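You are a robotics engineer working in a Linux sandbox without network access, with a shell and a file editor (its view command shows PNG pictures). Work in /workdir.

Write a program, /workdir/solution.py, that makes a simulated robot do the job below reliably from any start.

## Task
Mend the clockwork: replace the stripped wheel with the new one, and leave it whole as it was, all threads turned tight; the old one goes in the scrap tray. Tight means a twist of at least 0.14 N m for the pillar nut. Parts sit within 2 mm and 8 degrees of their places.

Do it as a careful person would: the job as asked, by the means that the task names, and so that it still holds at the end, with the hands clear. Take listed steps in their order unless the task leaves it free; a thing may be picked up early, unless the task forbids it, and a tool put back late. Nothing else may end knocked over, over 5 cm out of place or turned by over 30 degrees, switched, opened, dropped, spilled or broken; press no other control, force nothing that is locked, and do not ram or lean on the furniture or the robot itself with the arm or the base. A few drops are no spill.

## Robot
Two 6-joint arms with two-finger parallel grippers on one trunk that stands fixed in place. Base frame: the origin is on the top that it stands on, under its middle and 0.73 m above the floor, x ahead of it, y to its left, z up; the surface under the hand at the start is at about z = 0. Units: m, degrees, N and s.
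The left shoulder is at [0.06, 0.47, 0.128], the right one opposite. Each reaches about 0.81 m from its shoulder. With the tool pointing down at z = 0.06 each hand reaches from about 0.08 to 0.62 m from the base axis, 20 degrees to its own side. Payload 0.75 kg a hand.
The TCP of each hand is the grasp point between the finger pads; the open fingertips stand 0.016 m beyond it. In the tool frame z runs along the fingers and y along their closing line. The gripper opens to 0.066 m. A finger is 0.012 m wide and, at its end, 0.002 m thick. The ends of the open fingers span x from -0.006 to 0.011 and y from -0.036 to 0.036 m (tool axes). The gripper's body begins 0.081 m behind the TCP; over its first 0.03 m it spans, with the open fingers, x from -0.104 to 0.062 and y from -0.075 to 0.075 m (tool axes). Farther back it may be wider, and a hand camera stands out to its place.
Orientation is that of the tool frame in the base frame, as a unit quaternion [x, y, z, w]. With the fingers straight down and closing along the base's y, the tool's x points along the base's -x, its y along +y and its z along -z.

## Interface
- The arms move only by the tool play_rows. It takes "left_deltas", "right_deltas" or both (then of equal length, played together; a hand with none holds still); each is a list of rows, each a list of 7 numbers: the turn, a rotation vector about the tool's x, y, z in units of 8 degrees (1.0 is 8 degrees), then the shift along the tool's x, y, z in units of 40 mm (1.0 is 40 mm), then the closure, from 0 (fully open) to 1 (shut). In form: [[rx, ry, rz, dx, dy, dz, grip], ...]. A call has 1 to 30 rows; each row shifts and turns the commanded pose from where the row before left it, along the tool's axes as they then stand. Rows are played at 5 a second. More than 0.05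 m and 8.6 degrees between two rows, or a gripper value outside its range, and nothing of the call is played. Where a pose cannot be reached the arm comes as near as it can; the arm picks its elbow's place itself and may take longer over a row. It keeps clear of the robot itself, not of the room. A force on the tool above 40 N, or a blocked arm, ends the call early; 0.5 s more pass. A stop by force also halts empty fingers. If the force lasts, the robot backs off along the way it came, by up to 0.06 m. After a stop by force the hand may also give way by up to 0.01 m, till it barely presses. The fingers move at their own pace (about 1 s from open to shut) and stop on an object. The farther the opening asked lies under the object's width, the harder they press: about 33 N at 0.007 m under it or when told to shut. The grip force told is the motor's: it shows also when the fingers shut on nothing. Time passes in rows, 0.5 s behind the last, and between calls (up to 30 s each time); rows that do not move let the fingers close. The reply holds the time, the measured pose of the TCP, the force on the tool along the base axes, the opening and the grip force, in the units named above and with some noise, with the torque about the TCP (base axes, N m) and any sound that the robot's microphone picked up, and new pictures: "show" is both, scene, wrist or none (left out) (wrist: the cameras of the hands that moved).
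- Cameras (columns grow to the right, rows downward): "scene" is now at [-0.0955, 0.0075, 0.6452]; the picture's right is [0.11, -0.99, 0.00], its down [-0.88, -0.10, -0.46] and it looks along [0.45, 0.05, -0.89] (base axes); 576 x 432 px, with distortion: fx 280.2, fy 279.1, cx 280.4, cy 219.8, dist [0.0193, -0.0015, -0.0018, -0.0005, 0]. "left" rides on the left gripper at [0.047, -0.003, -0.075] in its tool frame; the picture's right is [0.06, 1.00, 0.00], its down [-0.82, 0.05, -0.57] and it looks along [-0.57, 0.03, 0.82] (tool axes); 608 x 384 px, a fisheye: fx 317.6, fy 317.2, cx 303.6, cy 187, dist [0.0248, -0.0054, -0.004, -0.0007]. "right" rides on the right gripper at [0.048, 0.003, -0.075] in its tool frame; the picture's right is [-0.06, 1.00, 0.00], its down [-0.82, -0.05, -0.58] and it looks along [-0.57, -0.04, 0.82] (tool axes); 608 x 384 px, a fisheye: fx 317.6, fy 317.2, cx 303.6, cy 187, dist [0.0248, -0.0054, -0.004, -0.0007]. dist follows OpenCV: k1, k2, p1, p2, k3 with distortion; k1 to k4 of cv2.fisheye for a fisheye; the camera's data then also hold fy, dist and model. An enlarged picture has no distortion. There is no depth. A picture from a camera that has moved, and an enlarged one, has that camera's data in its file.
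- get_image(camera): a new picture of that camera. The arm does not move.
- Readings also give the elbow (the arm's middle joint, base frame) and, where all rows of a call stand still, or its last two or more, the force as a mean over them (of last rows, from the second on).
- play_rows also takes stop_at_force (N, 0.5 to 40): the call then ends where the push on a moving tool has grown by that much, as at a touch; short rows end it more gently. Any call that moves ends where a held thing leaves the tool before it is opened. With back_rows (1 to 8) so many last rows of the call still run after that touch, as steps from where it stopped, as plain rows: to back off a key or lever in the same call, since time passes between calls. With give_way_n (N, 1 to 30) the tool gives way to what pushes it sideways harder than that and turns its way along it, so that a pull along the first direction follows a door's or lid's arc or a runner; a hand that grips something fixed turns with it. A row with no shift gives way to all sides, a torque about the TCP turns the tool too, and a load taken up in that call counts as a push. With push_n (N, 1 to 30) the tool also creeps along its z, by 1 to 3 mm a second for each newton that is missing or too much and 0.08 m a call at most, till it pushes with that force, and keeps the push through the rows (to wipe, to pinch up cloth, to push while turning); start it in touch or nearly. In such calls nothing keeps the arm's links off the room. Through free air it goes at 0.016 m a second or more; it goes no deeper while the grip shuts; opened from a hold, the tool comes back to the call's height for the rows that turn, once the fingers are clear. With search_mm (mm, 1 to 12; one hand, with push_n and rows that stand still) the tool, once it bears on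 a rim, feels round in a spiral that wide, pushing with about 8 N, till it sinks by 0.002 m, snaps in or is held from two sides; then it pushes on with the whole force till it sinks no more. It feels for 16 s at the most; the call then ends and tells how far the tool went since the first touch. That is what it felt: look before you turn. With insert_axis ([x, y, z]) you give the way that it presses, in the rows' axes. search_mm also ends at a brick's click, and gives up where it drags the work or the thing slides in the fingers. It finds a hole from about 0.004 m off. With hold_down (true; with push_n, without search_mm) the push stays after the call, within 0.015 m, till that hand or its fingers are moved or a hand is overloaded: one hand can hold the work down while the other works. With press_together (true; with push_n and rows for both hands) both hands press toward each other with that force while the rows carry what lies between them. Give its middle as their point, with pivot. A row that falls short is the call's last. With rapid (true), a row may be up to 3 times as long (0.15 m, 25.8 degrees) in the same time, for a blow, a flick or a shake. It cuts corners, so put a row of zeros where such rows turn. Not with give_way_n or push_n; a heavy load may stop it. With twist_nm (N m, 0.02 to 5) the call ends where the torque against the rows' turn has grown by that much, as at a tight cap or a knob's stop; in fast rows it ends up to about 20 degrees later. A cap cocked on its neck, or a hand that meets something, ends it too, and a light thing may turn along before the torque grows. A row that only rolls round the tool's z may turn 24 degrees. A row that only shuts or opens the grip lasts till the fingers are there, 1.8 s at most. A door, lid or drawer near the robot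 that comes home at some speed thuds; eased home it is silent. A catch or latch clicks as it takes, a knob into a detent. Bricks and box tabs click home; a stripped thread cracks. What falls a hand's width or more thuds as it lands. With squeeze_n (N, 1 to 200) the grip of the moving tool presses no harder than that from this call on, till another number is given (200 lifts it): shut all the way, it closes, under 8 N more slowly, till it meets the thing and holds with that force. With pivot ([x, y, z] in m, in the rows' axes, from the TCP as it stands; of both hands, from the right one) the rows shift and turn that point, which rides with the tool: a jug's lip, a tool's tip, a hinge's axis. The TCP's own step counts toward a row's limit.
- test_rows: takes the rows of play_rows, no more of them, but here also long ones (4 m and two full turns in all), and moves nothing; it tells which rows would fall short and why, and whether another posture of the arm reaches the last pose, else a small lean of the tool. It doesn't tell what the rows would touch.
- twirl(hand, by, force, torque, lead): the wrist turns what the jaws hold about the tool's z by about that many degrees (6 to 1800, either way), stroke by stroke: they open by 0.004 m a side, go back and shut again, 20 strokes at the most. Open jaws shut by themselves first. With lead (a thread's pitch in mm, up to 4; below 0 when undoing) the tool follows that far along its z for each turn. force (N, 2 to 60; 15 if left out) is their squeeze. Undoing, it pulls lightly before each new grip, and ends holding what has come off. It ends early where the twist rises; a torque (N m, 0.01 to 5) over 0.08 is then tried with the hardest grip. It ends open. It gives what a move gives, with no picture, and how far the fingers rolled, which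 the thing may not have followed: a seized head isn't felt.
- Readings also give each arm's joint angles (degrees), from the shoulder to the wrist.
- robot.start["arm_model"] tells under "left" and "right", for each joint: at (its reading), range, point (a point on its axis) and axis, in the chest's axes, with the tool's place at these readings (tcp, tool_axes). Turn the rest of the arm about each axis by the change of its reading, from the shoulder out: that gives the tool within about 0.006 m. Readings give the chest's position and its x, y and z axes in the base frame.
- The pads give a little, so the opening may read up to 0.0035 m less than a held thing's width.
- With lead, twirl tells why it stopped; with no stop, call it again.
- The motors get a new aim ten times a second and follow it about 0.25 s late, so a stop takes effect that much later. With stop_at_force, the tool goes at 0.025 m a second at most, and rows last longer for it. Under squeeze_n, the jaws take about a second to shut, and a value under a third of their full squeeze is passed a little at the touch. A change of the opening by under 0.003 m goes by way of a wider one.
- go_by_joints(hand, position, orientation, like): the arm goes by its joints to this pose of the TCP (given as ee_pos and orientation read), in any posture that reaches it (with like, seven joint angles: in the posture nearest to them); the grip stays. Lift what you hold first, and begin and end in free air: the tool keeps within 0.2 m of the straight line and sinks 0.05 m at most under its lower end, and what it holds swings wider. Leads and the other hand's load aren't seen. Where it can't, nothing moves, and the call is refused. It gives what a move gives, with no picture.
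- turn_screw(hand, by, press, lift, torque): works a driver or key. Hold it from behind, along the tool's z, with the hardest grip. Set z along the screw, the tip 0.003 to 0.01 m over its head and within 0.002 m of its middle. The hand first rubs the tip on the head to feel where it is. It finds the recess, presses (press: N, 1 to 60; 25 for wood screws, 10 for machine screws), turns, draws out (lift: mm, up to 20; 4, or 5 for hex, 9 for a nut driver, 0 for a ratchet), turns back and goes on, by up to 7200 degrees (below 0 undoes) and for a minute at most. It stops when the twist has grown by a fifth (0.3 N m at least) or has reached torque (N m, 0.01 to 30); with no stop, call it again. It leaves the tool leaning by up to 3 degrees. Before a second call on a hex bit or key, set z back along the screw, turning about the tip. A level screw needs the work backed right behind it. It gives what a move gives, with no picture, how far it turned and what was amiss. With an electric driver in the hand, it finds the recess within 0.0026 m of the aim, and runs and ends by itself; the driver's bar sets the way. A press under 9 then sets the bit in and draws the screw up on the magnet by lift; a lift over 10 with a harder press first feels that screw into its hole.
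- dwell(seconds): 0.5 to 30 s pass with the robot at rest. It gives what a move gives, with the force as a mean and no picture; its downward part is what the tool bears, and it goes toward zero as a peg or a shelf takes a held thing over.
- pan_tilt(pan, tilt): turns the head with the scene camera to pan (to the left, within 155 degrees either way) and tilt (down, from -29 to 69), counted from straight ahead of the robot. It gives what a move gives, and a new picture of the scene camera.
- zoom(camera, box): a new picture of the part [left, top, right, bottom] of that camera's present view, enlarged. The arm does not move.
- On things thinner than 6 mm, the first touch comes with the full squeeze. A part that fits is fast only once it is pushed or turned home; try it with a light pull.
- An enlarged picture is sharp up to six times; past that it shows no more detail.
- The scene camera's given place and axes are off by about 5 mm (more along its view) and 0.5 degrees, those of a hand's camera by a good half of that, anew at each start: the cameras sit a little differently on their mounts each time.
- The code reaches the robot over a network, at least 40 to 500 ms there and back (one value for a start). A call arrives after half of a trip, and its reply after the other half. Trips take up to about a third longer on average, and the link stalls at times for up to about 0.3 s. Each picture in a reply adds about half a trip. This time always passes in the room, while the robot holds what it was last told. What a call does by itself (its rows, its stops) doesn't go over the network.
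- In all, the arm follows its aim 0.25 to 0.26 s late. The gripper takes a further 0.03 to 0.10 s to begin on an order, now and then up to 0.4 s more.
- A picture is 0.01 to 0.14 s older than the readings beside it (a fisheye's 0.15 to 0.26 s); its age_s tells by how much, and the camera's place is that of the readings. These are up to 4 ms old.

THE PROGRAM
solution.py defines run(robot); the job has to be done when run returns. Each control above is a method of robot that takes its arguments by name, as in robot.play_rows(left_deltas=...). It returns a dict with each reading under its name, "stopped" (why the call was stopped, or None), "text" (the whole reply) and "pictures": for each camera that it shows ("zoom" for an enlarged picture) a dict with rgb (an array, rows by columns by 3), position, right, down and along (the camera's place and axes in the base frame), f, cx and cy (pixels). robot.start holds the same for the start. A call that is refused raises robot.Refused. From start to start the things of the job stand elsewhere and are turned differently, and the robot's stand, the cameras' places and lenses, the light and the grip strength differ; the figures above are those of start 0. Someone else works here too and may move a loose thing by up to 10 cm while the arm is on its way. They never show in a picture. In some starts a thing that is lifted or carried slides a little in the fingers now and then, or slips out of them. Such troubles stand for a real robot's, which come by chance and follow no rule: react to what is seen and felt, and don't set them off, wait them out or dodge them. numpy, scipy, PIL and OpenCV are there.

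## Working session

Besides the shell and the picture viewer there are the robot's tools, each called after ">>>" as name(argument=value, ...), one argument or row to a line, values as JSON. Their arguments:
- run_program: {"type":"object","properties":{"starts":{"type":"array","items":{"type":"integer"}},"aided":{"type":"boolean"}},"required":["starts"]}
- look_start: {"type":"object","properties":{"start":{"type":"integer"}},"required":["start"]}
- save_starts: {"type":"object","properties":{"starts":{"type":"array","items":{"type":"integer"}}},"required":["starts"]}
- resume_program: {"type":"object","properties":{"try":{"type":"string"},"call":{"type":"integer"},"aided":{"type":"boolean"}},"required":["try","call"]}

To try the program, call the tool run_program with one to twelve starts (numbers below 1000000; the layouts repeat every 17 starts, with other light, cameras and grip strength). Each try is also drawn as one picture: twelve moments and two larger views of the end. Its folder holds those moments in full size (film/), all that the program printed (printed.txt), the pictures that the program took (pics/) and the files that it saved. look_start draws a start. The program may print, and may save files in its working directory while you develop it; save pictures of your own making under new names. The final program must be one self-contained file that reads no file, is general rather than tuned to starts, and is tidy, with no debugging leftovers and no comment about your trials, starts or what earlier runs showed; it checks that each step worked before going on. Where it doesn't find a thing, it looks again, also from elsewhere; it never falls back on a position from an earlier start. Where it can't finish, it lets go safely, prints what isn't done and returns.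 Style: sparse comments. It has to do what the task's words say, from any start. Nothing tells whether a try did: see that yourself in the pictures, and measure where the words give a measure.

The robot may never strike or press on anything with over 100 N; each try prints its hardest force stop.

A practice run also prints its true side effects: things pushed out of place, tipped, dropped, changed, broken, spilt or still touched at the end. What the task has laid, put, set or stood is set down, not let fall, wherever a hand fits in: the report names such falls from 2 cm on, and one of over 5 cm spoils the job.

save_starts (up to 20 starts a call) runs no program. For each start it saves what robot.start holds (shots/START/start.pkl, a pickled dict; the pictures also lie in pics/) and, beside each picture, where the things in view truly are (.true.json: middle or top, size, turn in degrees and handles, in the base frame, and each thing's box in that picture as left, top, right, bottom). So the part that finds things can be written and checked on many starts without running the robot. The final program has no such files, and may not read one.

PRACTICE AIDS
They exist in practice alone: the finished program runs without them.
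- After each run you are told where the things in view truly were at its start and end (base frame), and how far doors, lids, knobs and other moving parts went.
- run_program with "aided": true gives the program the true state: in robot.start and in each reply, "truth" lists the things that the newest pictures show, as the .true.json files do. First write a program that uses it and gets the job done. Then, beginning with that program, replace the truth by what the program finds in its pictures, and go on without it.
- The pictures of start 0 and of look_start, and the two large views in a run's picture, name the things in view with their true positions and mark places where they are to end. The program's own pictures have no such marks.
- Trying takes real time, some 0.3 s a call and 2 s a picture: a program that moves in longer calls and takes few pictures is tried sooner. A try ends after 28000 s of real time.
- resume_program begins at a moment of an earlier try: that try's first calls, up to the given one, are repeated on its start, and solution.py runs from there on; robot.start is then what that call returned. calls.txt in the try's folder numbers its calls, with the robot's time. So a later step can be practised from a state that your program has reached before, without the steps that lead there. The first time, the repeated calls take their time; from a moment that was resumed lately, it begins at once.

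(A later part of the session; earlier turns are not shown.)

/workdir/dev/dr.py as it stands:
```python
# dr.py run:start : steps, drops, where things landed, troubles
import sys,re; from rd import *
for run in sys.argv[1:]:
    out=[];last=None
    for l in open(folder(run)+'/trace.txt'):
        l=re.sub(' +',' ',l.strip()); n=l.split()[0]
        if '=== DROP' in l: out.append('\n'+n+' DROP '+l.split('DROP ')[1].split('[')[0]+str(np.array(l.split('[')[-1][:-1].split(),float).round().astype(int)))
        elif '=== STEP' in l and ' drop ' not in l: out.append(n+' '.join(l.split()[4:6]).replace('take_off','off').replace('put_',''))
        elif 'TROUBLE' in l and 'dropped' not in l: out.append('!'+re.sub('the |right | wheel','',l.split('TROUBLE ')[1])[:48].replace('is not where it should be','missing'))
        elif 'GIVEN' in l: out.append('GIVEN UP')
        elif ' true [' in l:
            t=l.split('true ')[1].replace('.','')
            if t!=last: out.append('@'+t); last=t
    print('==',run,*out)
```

```bash
cd /workdir; ls; wc -l src/*.py; cd dev; python3 dr.py 31:81 31:82 31:83 31:84 31:85 31:86 31:87 31:88 31:89 31:90 31:91 31:92 2>&1 | cut -c1-200 | head -150
```

```text
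dev
pics
runs
shots
solution.py
src
src_v018
src_v021
src_v022
src_v024
src_v027
src_v029
start0
  482 src/a_core.py
   71 src/b_model.py
  317 src/c_arm.py
  152 src/d_bench.py
  164 src/e_parts.py
  814 src/f_job.py
   10 src/z_run.py
 2010 total
== 31:81 [17]off far [104]away far [119]off near [206]away near [222]off bridge [252]away bridge [267]off anchor [289]away anchor [309]off escape [336]away escape [357]off fourth [380]away fourth [403
== 31:82 [15]off far [88]away far [103]off near [180]away near [197]off bridge [223]away bridge [238]off anchor [258]away anchor [286]off escape [305]away escape [330]off fourth [350]away fourth [373]
== 31:83 [18]off far [96]away far [110]off near [231]away near [247]off bridge [274]away bridge [288]off anchor [308]away anchor [328]off escape [350]away escape [370]off fourth [393]away fourth [413]
== 31:84 [14]off far [88]away far [102]off near [185]away near [202]off bridge [228]away bridge [244]off anchor [263]away anchor [282]off escape [302]away escape [323]off fourth [344]away fourth [376]
== 31:85 [15]off far [89]away far [104]off near [177]away near [191]off bridge [217]away bridge [232]off anchor [253]away anchor [274]off escape [296]away escape [317]off fourth [338]away fourth [361]
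== 31:86 [14]off far [89]away far [103]off near [185]away near [199]off bridge [224]away bridge [239]off anchor [258]away anchor [279]off escape [299]away escape [318]off fourth [337]away fourth [358]
== 31:87 [14]off far [87]away far [103]off near [185]away near [200]off bridge [226]away bridge [240]off anchor [262]away anchor [290]off escape [309]away escape [336]off fourth [356]away fourth [378]
== 31:88 [17]off far [97]away far [112]off near [189]away near [207]off bridge [237]away bridge [251]off anchor [275]away anchor [295]off escape [316]away escape [338]off fourth [361]away fourth [381]
== 31:89 [16]off far [93]away far [109]off near [190]away near [204]off bridge [229]away bridge !stopped in row 11 (hand): held thing left tool;  [242]take bridge [265]away bridge [284]off anchor [306
== 31:90 [16]off far [88]away far [103]off near [181]away near [198]off bridge [222]away bridge [236]off anchor [256]away anchor [278]off escape [300]away escape [352]off fourth [372]away fourth [394]
== 31:91 [16]off far [93]away far [109]off near [215]away near [231]off bridge [258]away bridge [273]off anchor [293]away anchor [321]off escape [342]away escape [365]off fourth [392]away fourth [414]
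== 31:92 [17]off far [98]away far [114]off near [198]away near [214]off bridge [242]away bridge [257]off anchor [280]away anchor [303]off escape [325]away escape [348]off fourth [377]away fourth [399]
```

```bash
cd /workdir; cat dev/final.py; python3 dev/final.py; wc solution.py; sed -n 1,500p solution.py
```

```text
# builds the clean solution.py from src/
import glob,re,ast,sys
s=''.join(open(f).read() for f in sorted(glob.glob('/workdir/src/[a-z]_*.py')))
s=re.sub(r'^ *trace(_note|_step)?\(.*\n','',s,flags=re.M)
s=re.sub(r'; tr\(.*','',s)
old='''        fit = self.pick(part, picture, near, reach, known)
        return fit

    def pick(self, part, picture, near, reach, known):
'''
assert old in s; s=s.replace(old,'')
assert 'trace' not in s and ' tr(' not in s and '_REC' not in s
t=ast.parse(s)
names=[n.id for n in ast.walk(t) if isinstance(n,ast.Name) and isinstance(n.ctx,ast.Load)]+[n.attr for n in ast.walk(t) if isinstance(n,ast.Attribute) and isinstance(n.ctx,ast.Load)]
import builtins
defs={n.name for n in ast.walk(t) if isinstance(n,(ast.FunctionDef,ast.ClassDef))}|{n.id for n in ast.walk(t) if isinstance(n,ast.Name) and isinstance(n.ctx,ast.Store)}|{n.arg for n in ast.walk(t) if isinstance(n,ast.arg)}
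attrs={n.attr for n in ast.walk(t) if isinstance(n,ast.Attribute) and isinstance(n.ctx,ast.Store)}
print('unused',sorted((defs|attrs)-set(names)))
print('undefined',sorted({n.id for n in ast.walk(t) if isinstance(n,ast.Name)}-defs-set(dir(builtins))))
print('self attrs undefined',sorted({n.attr for n in ast.walk(t) if isinstance(n,ast.Attribute) and isinstance(n.value,ast.Name) and n.value.id in('self','arm','part','picture','bench','nut','thing')}-defs-attrs))
print('long',[(i+1,len(l)) for i,l in enumerate(s.split('\n')) if len(l)>120],len(s.split('\n')))
open(sys.argv[1] if len(sys.argv)>1 else '/workdir/solution.py','w').write(s)
unused ['_', 'run']
undefined ['Rotation', 'cv2', 'new_trouble', 'np', 'product', 'suppress']
self attrs undefined []
long [] 1981
 1980 11184 93863 solution.py
"""Mend the clockwork: swap the stripped wheel for the new one.

Lengths are in mm and angles in degrees. Poses are 4 x 4 matrices.
"""
from contextlib import suppress
from itertools import product

import cv2
import numpy as np
from scipy.spatial.transform import Rotation


# ---------------------------------------------------------------- geometry

X, Y, Z = np.eye(3)


def shift(x=0.0, y=0.0, z=0.0):
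    T = np.eye(4)
    T[:3, 3] = x, y, z
    return T


def turn(axis, degrees=1.0):
    T = np.eye(4)
    T[:3, :3] = Rotation.from_rotvec(np.asarray(axis, float) * degrees, degrees=True).as_matrix()
    return T


def inv(T):
    return np.linalg.inv(T)


def carry(T, points):
    return np.asarray(points, float) @ T[:3, :3].T + T[:3, 3]


def unit(v):
    return v / np.maximum(np.linalg.norm(v, axis=-1, keepdims=True), 1e-9)


def norm(v):
    return float(np.linalg.norm(v))


def wrap(degrees, period=360.0):
    return (degrees + period / 2) % period - period / 2


def heading(v):
    return float(np.degrees(np.arctan2(v[1], v[0])))


def tilt_of(T):
    return float(np.degrees(np.arccos(np.clip(T[2, 2], -1, 1))))


def swing(a, b):
    """The shortest turn that takes direction a to direction b."""
    axis = np.cross(a, b)
    return turn(unit(axis), np.degrees(np.arctan2(norm(axis), np.dot(a, b))))


def moved(T, step):
    """T shifted by step[:3] and turned by step[3:] about its own origin, in outer axes."""
    out = turn(step[3:]) @ T
    out[:3, 3] = T[:3, 3] + step[:3]
    return out


def step_between(A, B):
    spin = Rotation.from_matrix(B[:3, :3] @ A[:3, :3].T).as_rotvec(degrees=True)
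    return np.r_[B[:3, 3] - A[:3, 3], spin]


def upright(T, z=0.0):
    return shift(*T[:2, 3], z) @ turn(Z, heading(T[:3, 0]))


def spun(T, angles):
    return [T @ turn(Z, angle) for angle in angles]


def ring(radius, count, at=(0, 0)):
    a = np.arange(count) * 2 * np.pi / count
    return np.c_[np.cos(a), np.sin(a)] * radius + at


def box(half_x, half_y, at=(0, 0)):
    return np.array([(-1, -1), (1, -1), (1, 1), (-1, 1)]) * (half_x, half_y) + at


def inside(outline, points):
    a, b = outline, np.roll(outline, -1, 0)
    x, y = points[:, :1], points[:, 1:2]
    cut = a[:, 0] + (y - a[:, 1]) * (b[:, 0] - a[:, 0]) / (b[:, 1] - a[:, 1] + 1e-12)
    return (((a[:, 1] > y) != (b[:, 1] > y)) & (x < cut)).sum(1) % 2 == 1


def lifted(points, z):
    return np.c_[points, np.full(len(points), z)]


# ---------------------------------------------------------------- shapes and their edges

# How a shape differs from what lies beside it in a picture.
ANY, WARM, COOL, DARK, LIGHT = range(5)


def edge_rows(points, along, outward, look):
    n = len(points)
    return np.c_[points, np.broadcast_to(along, (n, 3)), np.broadcast_to(outward, (n, 3)),
                 np.broadcast_to(look, (n,))]


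class Slab:
    """An outline between two heights. Counter-clockwise is a solid, clockwise a hole in one."""

    def __init__(self, outline, low, high, look=ANY, pace=1.0, hides=True, foot=True):
        self.outline = np.asarray(outline, float)
        self.low, self.high, self.look = low, high, look
        self.solid, self.foot = hides and high > low, foot and high > low
        side = np.roll(self.outline, -1, 0) - self.outline
        length = np.linalg.norm(side, axis=1)
        end = np.cumsum(length)
        way = np.arange(pace / 2, end[-1], pace) if pace else np.zeros(0)
        k = np.searchsorted(end, way)
        self.along = unit(side)[k]
        self.points = self.outline[k] + self.along * (way - end[k] + length[k])[:, None]
        self.outward = self.along[:, ::-1] * (1, -1)

    def edges(self, eye):
        wall = ((eye[:2] - self.points) * self.outward).sum(1) > 0
        wall &= self.high > self.low
        near, far = (self.high, self.low) if eye[2] > self.low else (self.low, self.high)
        along, outward = lifted(self.along, 0), lifted(self.outward, 0)
        rim = edge_rows(lifted(self.points, near), along, outward, np.where(wall, ANY, self.look))
        foot = edge_rows(lifted(self.points, far), along, outward, self.look)
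        return np.r_[rim, foot[wall & self.foot]]

    def crossing(self, points, eye):
        """Where the sight lines from the points enter and leave this shape's heights."""
        rise = eye[2] - points[:, 2] + 1e-9
        t = np.sort(np.c_[self.low - points[:, 2], self.high - points[:, 2]] / rise[:, None])
        start = 0.3 / np.linalg.norm(eye - points, axis=1)
        t0, t1 = np.maximum(t[:, 0], start), np.minimum(t[:, 1], 1)
        ray = eye[:2] - points[:, :2]
        return t1 > t0, points[:, :2] + ray * t0[:, None], points[:, :2] + ray * t1[:, None]

    def hides(self, points, eye):
        hit, a, b = self.crossing(points, eye)
        a, b = a[hit], b[hit]
        hit[hit] = inside(self.outline, (a + b) / 2) | inside(self.outline, b)
        return hit

    def corners(self):
        return lifted(self.outline, self.low), lifted(self.outline, self.high)


class Rod(Slab):
    """An upright cylinder, or a cone if the top has another radius."""

    def __init__(self, radius, low, high, look=ANY, pace=1.0, at=(0, 0), top=None, rim=True, foot=False):
        self.at, self.radius = np.asarray(at, float), radius
        self.top = radius if top is None else top
        super().__init__(ring(self.top, 48, at), low, high, look, pace if rim else 0, foot=foot)
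        self.share = np.arange(pace / 2, high - low, pace) / (high - low) if pace else np.zeros(0)

    def edges(self, eye):
        rows = [super().edges(eye)]
        to_eye = eye[:2] - self.at
        slope = (self.top - self.radius) / (self.high - self.low)
        cos = (self.radius + slope * (eye[2] - self.low)) / max(norm(to_eye), 1e-6)
        if abs(cos) < 0.9:
            for sign in (1, -1):
                a = np.radians(heading(to_eye)) + sign * np.arccos(cos)
                out = np.array([np.cos(a), np.sin(a), 0])
                low = np.r_[self.at, self.low] + out * self.radius
                span = np.r_[self.at, self.high] + out * self.top - low
                rows.append(edge_rows(low + self.share[:, None] * span, unit(span), out, self.look))
        return np.concatenate(rows)

    def hides(self, points, eye):
        hit, a, b = self.crossing(points, eye)
        t = np.clip(((self.at - a) * (b - a)).sum(1) / (((b - a) ** 2).sum(1) + 1e-9), 0, 1)
        miss = np.linalg.norm(a + (b - a) * t[:, None] - self.at, axis=1)
        return hit & (miss < min(self.radius, self.top) - 0.02)

    def corners(self):
        return (lifted(ring(self.radius, 30, self.at), self.low),
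                lifted(ring(self.top, 30, self.at), self.high))


class Disc(Rod):
    """A wheel's disc, which hides nothing that is seen through its windows."""

    def __init__(self, radius, low, high, windows):
        super().__init__(radius, low, high, pace=0)
        self.windows = windows

    def hides(self, points, eye):
        hit = super().hides(points, eye)
        _, a, b = self.crossing(points[hit], eye)
        hit[hit] = ~np.any([inside(window, a) & inside(window, b) for window in self.windows], 0)
        return hit


class Placed:
    """A shape at a pose of its own among other shapes."""

    def __init__(self, shape, T):
        self.shape, self.pose, self.back, self.solid = shape, T, inv(T), shape.solid

    def edges(self, eye):
        rows, R = self.shape.edges(carry(self.back, eye)), self.pose[:3, :3]
        return np.c_[carry(self.pose, rows[:, :3]), rows[:, 3:6] @ R.T, rows[:, 6:9] @ R.T, rows[:, 9]]

    def hides(self, points, eye):
        return self.shape.hides(carry(self.back, points), carry(self.back, eye))


def placed(shapes, T):
    return [Placed(shape, T) for shape in shapes]


def circle(radius, z, at=(0, 0), look=DARK, pace=0.7):
    return Slab(ring(radius, 32, at), z, z, look, pace)


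def visible_edges(shapes, eye):
    """Rows of point, direction, outward side and look, for the edges that the eye can see."""
    rows = np.concatenate([shape.edges(eye) for shape in shapes])
    for shape in shapes:
        if shape.solid:
            rows = rows[~shape.hides(rows[:, :3] + 0.02 * rows[:, 6:9], eye)]
    return rows


# ---------------------------------------------------------------- fitting shapes to pictures

def tones(rgb):
    """Lightness and warmth (yellow against blue) on a log scale."""
    log = np.log(rgb + 14.0)
    return log.mean(-1), (log[..., 0] + log[..., 1]) / 2 - log[..., 2]


def edge_strength(look, light, warm):
    """0 to 1 for steps in lightness and warmth, from inside a shape to outside."""
    either = np.sqrt(light ** 2 + warm ** 2)
    step = np.select([look == WARM, look == COOL, look == DARK, look == LIGHT],
                     [-warm, warm, light, -light], either * 0.8)
    step = np.maximum(step, 0.3 * either) ** 2
    return step / (step + 0.16 ** 2)


def strength_across(slopes, nx, ny, look=ANY):
    light, warm = slopes[..., 0] * nx + slopes[..., 1] * ny, slopes[..., 2] * nx + slopes[..., 3] * ny
    square_on = (light ** 2 + warm ** 2) / ((slopes ** 2).sum(-1) + 1e-6)
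    return edge_strength(look, light, warm) * square_on ** 3


def eighths(normal):
    """Which of eight ways each edge faces."""
    return np.round(np.arctan2(normal[:, 1], normal[:, 0]) * 8 / np.pi).astype(int) % 8


def thinned(pixels, pace):
    return np.unique((pixels // pace) @ (1, 10000), return_index=True)[1]


class Fit:
    def __init__(self, pose, score=0.0):
        self.pose, self.score = pose, float(score)


class Picture:
    """An enlarged picture. Poses given to its methods are in the camera's axes."""

    def __init__(self, shot):
        self.rgb = cv2.GaussianBlur(shot["rgb"].astype(np.float32), (0, 0), 0.7)
        self.f, self.centre = shot["f"], np.array([shot["cx"], shot["cy"]])
        self.size = np.array(self.rgb.shape[1::-1])
        self.read = shift(*np.array(shot["position"]) * 1000)
        self.read[:3, :3] = Rotation.from_matrix(np.c_[shot["right"], shot["down"], shot["along"]]).as_matrix()
        self.camera = self.read
        self.covered = np.zeros(self.rgb.shape[:2], np.uint8)

    def project(self, points):
        return points[..., :2] / np.maximum(points[..., 2:], 5.0) * self.f + self.centre

    def rays(self, pixels):
        return lifted((np.reshape(pixels, (-1, 2)) - self.centre) / self.f, 1.0)

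    def colours(self, pixels):
        pixels = pixels.astype(np.float32)
        return cv2.remap(self.rgb, pixels[..., 0], pixels[..., 1], cv2.INTER_LINEAR,
                         borderMode=cv2.BORDER_REPLICATE)

    def cover(self, points, margin=4):
        hull = cv2.convexHull(np.clip(self.project(points), -5000, 5000).round().astype(np.int32))
        cv2.fillConvexPoly(self.covered, hull, 1)
        cv2.polylines(self.covered, [hull], True, 1, 2 * margin)

    def cover_shapes(self, shapes, T):
        for shape in shapes:
            if isinstance(shape, Rod):
                self.cover(carry(T, np.concatenate(shape.corners())))
            elif shape.solid:
                for face in shape.corners():
                    face = [self.project(carry(T, face)).round().astype(np.int32)]
                    cv2.fillPoly(self.covered, face, 1)
                    cv2.polylines(self.covered, face, True, 1, 8)

    def shows(self, points):
        pixels = self.project(points)
        ok = (points[:, 2] > 20) & (pixels > 2).all(1) & (pixels < self.size - 3).all(1)
        u, v = pixels[ok].round().astype(int).T
        ok[ok] = self.covered[v, u] == 0
        return ok

    def outline(self, shapes, T, whole=False):
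        """The visible edge rows, their pixels and their outward normals in the picture."""
        rows = visible_edges(shapes, inv(T)[:3, 3])
        rows = rows[self.shows(carry(T, rows[:, :3])) | whole]
        pixels = self.project(carry(T, rows[:, :3]))
        along = self.project(carry(T, rows[:, :3] + 0.05 * rows[:, 3:6])) - pixels
        out = self.project(carry(T, rows[:, :3] + 0.05 * rows[:, 6:9])) - pixels
        normal = unit(along)[:, ::-1] * (1, -1)
        return rows, pixels, normal * np.where((normal * out).sum(1) < 0, -1, 1)[:, None]

    def steps_near(self, pixels, normal, look, reach):
        """Offsets along the normals of the colour steps within reach, and their strengths."""
        way = np.arange(-reach - 3, reach + 4.0)
        line = pixels[:, None] + way[None, :, None] * normal[:, None]
        side = (normal[:, ::-1] * (1, -1))[:, None]
        rgb = sum(self.colours(line + k * side) for k in (-1.3, 0, 1.3)) / 3
        slope = np.linalg.norm(rgb[:, 3:-1] - rgb[:, 1:-3], axis=2)
        a, b, c = slope[:, :-2], slope[:, 1:-1], slope[:, 2:]
        offset = way[3:-3] + np.clip((c - a) / (2 * (2 * b - a - c) + 1e-6), -0.5, 0.5)
        light, warm = (t[:, 5:-1] - t[:, 1:-5] for t in tones(rgb))
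        strength = edge_strength(look[:, None], light, warm) * ((b >= a) & (b > c) & (b > 3.0))
        best = np.argsort(-strength, axis=1)[:, :5]
        return np.take_along_axis(offset, best, 1), np.take_along_axis(strength, best, 1)

    def slopes(self, blur):
        light, warm = (cv2.GaussianBlur(t, (0, 0), blur) for t in tones(self.rgb))
        slopes = np.dstack([*np.gradient(light)[::-1], *np.gradient(warm)[::-1]]) * 2 * blur
        slopes[self.covered > 0] = 0
        return slopes

    def search(self, shapes, poses, reach, keep, blur, up):
        """The best few of the poses, each slid square to up by at most reach pixels."""
        pad = int(reach) + 2
        slopes = np.pad(self.slopes(blur), ((pad, pad), (pad, pad), (0, 0)))
        pace = max(2, int(1.5 * blur))
        way = np.arange(-(int(reach) // pace), int(reach) // pace + 1) * pace
        du, dv = (g.ravel() for g in np.meshgrid(way, way))
        found = []
        for T in poses:
            rows, pixels, normal = self.outline(shapes, T)
            if len(rows) < 10:
                continue
            pick = np.linspace(0, len(rows) - 1, min(len(rows), 220)).astype(int)
            u, v = (pixels[pick].round().astype(int) + pad).T
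            nx, ny = normal[pick, :1].astype(np.float32), normal[pick, 1:].astype(np.float32)
            score = strength_across(slopes[v[:, None] + dv, u[:, None] + du], nx, ny, rows[pick, 9:10]).mean(0)
            for _ in range(keep):
                k = int(score.argmax())
                middle = carry(T, rows[:, :3]).mean(0)
                ray = self.rays(self.project(middle) + (du[k], dv[k]))[0]
                found.append((score[k], shift(*ray * (middle @ up) / (ray @ up) - middle) @ T))
                score[np.hypot(du - du[k], dv - dv[k]) < 3 * pace] = 0
        return [T for _, T in sorted(found, key=lambda f: -f[0])[:keep]]

    def fit(self, shapes, T, spread, reach=8, expected=None, axes=None):
        """Refine pose T. spread is how far it may lie from the expected pose, along and about axes."""
        expected = T if expected is None else expected
        axes = expected[:3, :3] if axes is None else axes
        spread = np.repeat(spread, 6 // len(spread))
        belief = np.kron(np.eye(2), axes.T) / spread[:, None]
        belief = belief.T @ belief
        fit = Fit(T)
        while True:
            rows, pixels, normal = self.outline(shapes, T)
            if len(rows) < 10:
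                return fit
            offset, strength = self.steps_near(pixels, normal, rows[:, 9], int(np.ceil(reach)) + 1)
            width = max(reach / 2, 0.8)
            for _ in range(5):
                points = carry(T, rows[:, :3])
                miss = offset - ((self.project(points) - pixels) * normal).sum(1)[:, None]
                match = strength * np.exp(-0.5 * (miss / width) ** 2)
                share = match ** 2 / ((match ** 2).sum(1, keepdims=True) + 0.03)
                pull = np.c_[normal, -(normal * points[:, :2]).sum(1) / points[:, 2]] * self.f / points[:, 2:]
                J = np.c_[pull, np.radians(np.cross(points - T[:3, 3], pull))] / (2 * width)
                H = J.T @ (J * share.sum(1)[:, None]) + belief
                push = J.T @ (share * miss).sum(1) / (2 * width) + belief @ step_between(T, expected)
                T = moved(T, np.linalg.solve(H, push))
            if width <= 0.8:
                match = (strength * np.exp(-0.5 * (miss / 1.2) ** 2)).max(1)
                return Fit(T, match.sum() / (len(match) + 15))
            reach /= 2

    def find(self, shapes, poses, spread, reach, keep=3, blur=2.0, axes=None):
        starts = self.search(shapes, poses, reach, keep, blur, Z if axes is None else axes[:, 2])
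        fits = [self.fit(shapes, T, spread, 4 * blur, axes=axes) for T in starts]
        return max(fits, key=lambda f: f.score, default=Fit(poses[0]))

    def locate(self, shapes, poses, spread, reach, keep=3, blur=2.0, camera=None):
        """Like find, but in the axes that the camera's pose is given in, with reach in mm."""
        camera = self.camera if camera is None else camera
        back = inv(camera)
        reach = reach * self.f / norm((back @ poses[0])[:3, 3])
        fit = self.find(shapes, [back @ T for T in poses], spread, reach, keep, blur, back[:3, :3])
        fit.pose = camera @ fit.pose
        return fit

    def edge_maps(self, known, scale):
        """Maps of the edges that face each of eight ways, without those of the known shapes."""
        slopes, maps = 3.5 * self.slopes(1.0), []
        _, pixels, normal = self.outline(known, inv(self.camera))
        for way in ring(1, 16)[:8].astype(np.float32):
            steep = np.hypot(slopes[..., :2] @ way, slopes[..., 2:] @ way)
            across = cv2.line(np.zeros((5, 5), np.uint8), *np.round(2 + 2 * np.array([way, -way])).astype(int), 1)
            maps.append(strength_across(slopes, *way) * (steep >= cv2.dilate(steep, across)))
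            for pixel in pixels[np.abs(normal @ way) > 0.8].round().astype(int):
                cv2.circle(maps[-1], pixel, round(1.3 * scale), 0, -1)
        return (255 * np.array(maps)).astype(np.uint8)

    def attitudes(self, part, middle, cell):
        """Each attitude of a part at this point, with the cells and ways of its edges."""
        ray, centre = unit(middle), self.project(middle)
        for tilt in range(0, 181, 12):
            for spin in np.arange(0, part.period, 12 / max(np.sin(np.radians(tilt)), 0.01)):
                T = shift(*middle) @ swing(Z, ray) @ turn(X, tilt) @ turn(Z, spin) @ shift(*-part.middle)
                _, pixels, normal = self.outline(part.shapes, T, whole=True)
                pick = thinned(pixels, cell)
                for roll in range(0, 360, 12):
                    R = turn(Z, roll)[:2, :2]
                    cells = np.round((pixels[pick] - centre) @ R.T / cell).astype(int)
                    yield turn(ray, roll) @ T, cells, eighths(normal[pick] @ R.T)

    def hunt(self, part, near, reach, known):
        """Find a part within reach of a point. It may lie anyhow, but resting attitudes count more."""
        middle = carry(inv(self.camera), near)
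        scale = self.f / middle[2]
        cell, pad = max(2, round(scale * part.radius / 11)), 20
        maps = self.edge_maps(known, scale)
        fine, wide = (np.array([cv2.dilate(m, np.ones((k, k))) for m in maps]) for k in (3, 3 * cell // 2 | 1))
        coarse = np.array([cv2.blur(m, (cell | 1,) * 2)[::cell, ::cell] for m in wide])
        windows = np.lib.stride_tricks.sliding_window_view(
            np.pad(coarse, ((0, 0), (pad, pad), (pad, pad))), coarse.shape[1:], axis=(1, 2))
        places = self.rays(np.dstack(np.indices(coarse.shape[1:])[::-1]) * cell) * middle[2]
        in_reach = np.linalg.norm(places - middle, axis=1) < reach
        found = []
        for T, cells, ways in self.attitudes(part, middle, cell):
            u, v = np.clip(cells + pad, 0, 2 * pad).T
            score = windows[ways, v, u].sum(0, dtype=np.uint16).ravel() * in_reach
            found.append((part.credit(T) * score.max() / (len(ways) + 10), places[score.argmax()], T))
        starts = []
        for _, at, T in sorted(found, key=lambda f: -f[0])[:1500]:
            turns = [norm(step_between(T, U)[3:]) for spot, U in starts if norm(at - spot) < part.radius / 2]
            if len(turns) < 16 and min(turns, default=180) > 20:
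                starts.append((at, T))
            if len(starts) == 48:
                break
        fits = []
        for at, T in starts:
            axes = swing(Z, unit(at))[:3, :3]
            T = self.fit(part.shapes, shift(*at - middle) @ T, (5, 5, 12, 10, 10, 10), 1.5 * cell, axes=axes).pose
            for pose, play, worth in (self.camera @ T, 5, 1.0), (part.at_rest(self.camera @ T), 1, 1.1):
                T = inv(self.camera) @ part.above_ground(pose, self.camera[:3, 3])
                T = self.fit(part.shapes, T, (5, 5, 1.5, play, play, play), 1.5 * cell, axes=axes).pose
                fits.append(Fit(self.camera @ T, worth * self.match(part, T, fine, scale)))
        return fits

    def match(self, part, T, maps, scale):
        """The share of the part's outline that lies on the edges of the maps."""
        _, pixels, normal = self.outline(part.shapes, T, whole=True)
        pick = thinned(pixels, scale)
        u, v = np.clip(pixels[pick].round(), 0, self.size - 1).astype(int).T
        return part.credit(T) * maps[eighths(normal[pick]), v, u].sum() / 255 / (len(pick) + 15)


# ---------------------------------------------------------------- what the things look like

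# The frame's origin is on the table under the middle of its plate, with y toward the barrel.
PLATE_TOP, BUSH_TOP, BRIDGE_LOW, BRIDGE_TOP, THREAD_TOP, STUD_TOP = 19.2, 29.1, 55.4, 58.4, 63.3, 69.2
PITCH = 0.8
PILLARS = [(-26.15, -1.8), (8.0, -76.15)]
BUSHES = [(0.0, 0.2), (9.4, -20.9), (0.7, -39.0), (2.95, -58.05)]
BARREL_BRIDGE = [(-37.3, 42.1), (-36.8, 33.3), (10.0, 19.9), (14.7, 24.5), (7.9, 46.4), (32.6, 73.1),
                 (24.3, 82.2), (-13.8, 56.2)]
FRAME = [Slab(box(38, 87), 16, 19, WARM, 2.0),
         Slab(box(43.9, 108.8), 0, 5.2, DARK, 4.0),
         Slab(BARREL_BRIDGE, 37.7, 40.7, ANY, 2.5),
         Rod(9.95, 40.7, 43.1, COOL, 2.0, (-3.1, 52.3)),
         *[circle(3.55, 41.75, at, COOL, 1.2) for at in [(-32.15, 37.35), (27.15, 76.3)]],
         *[circle(3.5, 5.8, (0, y), LIGHT, 1.2) for y in (-101.2, 101.2)],
         *[Slab(box(9, 10, (x, y)), 5, 18.9, pace=0) for x in (-35, 35) for y in (-83, 83)],
```

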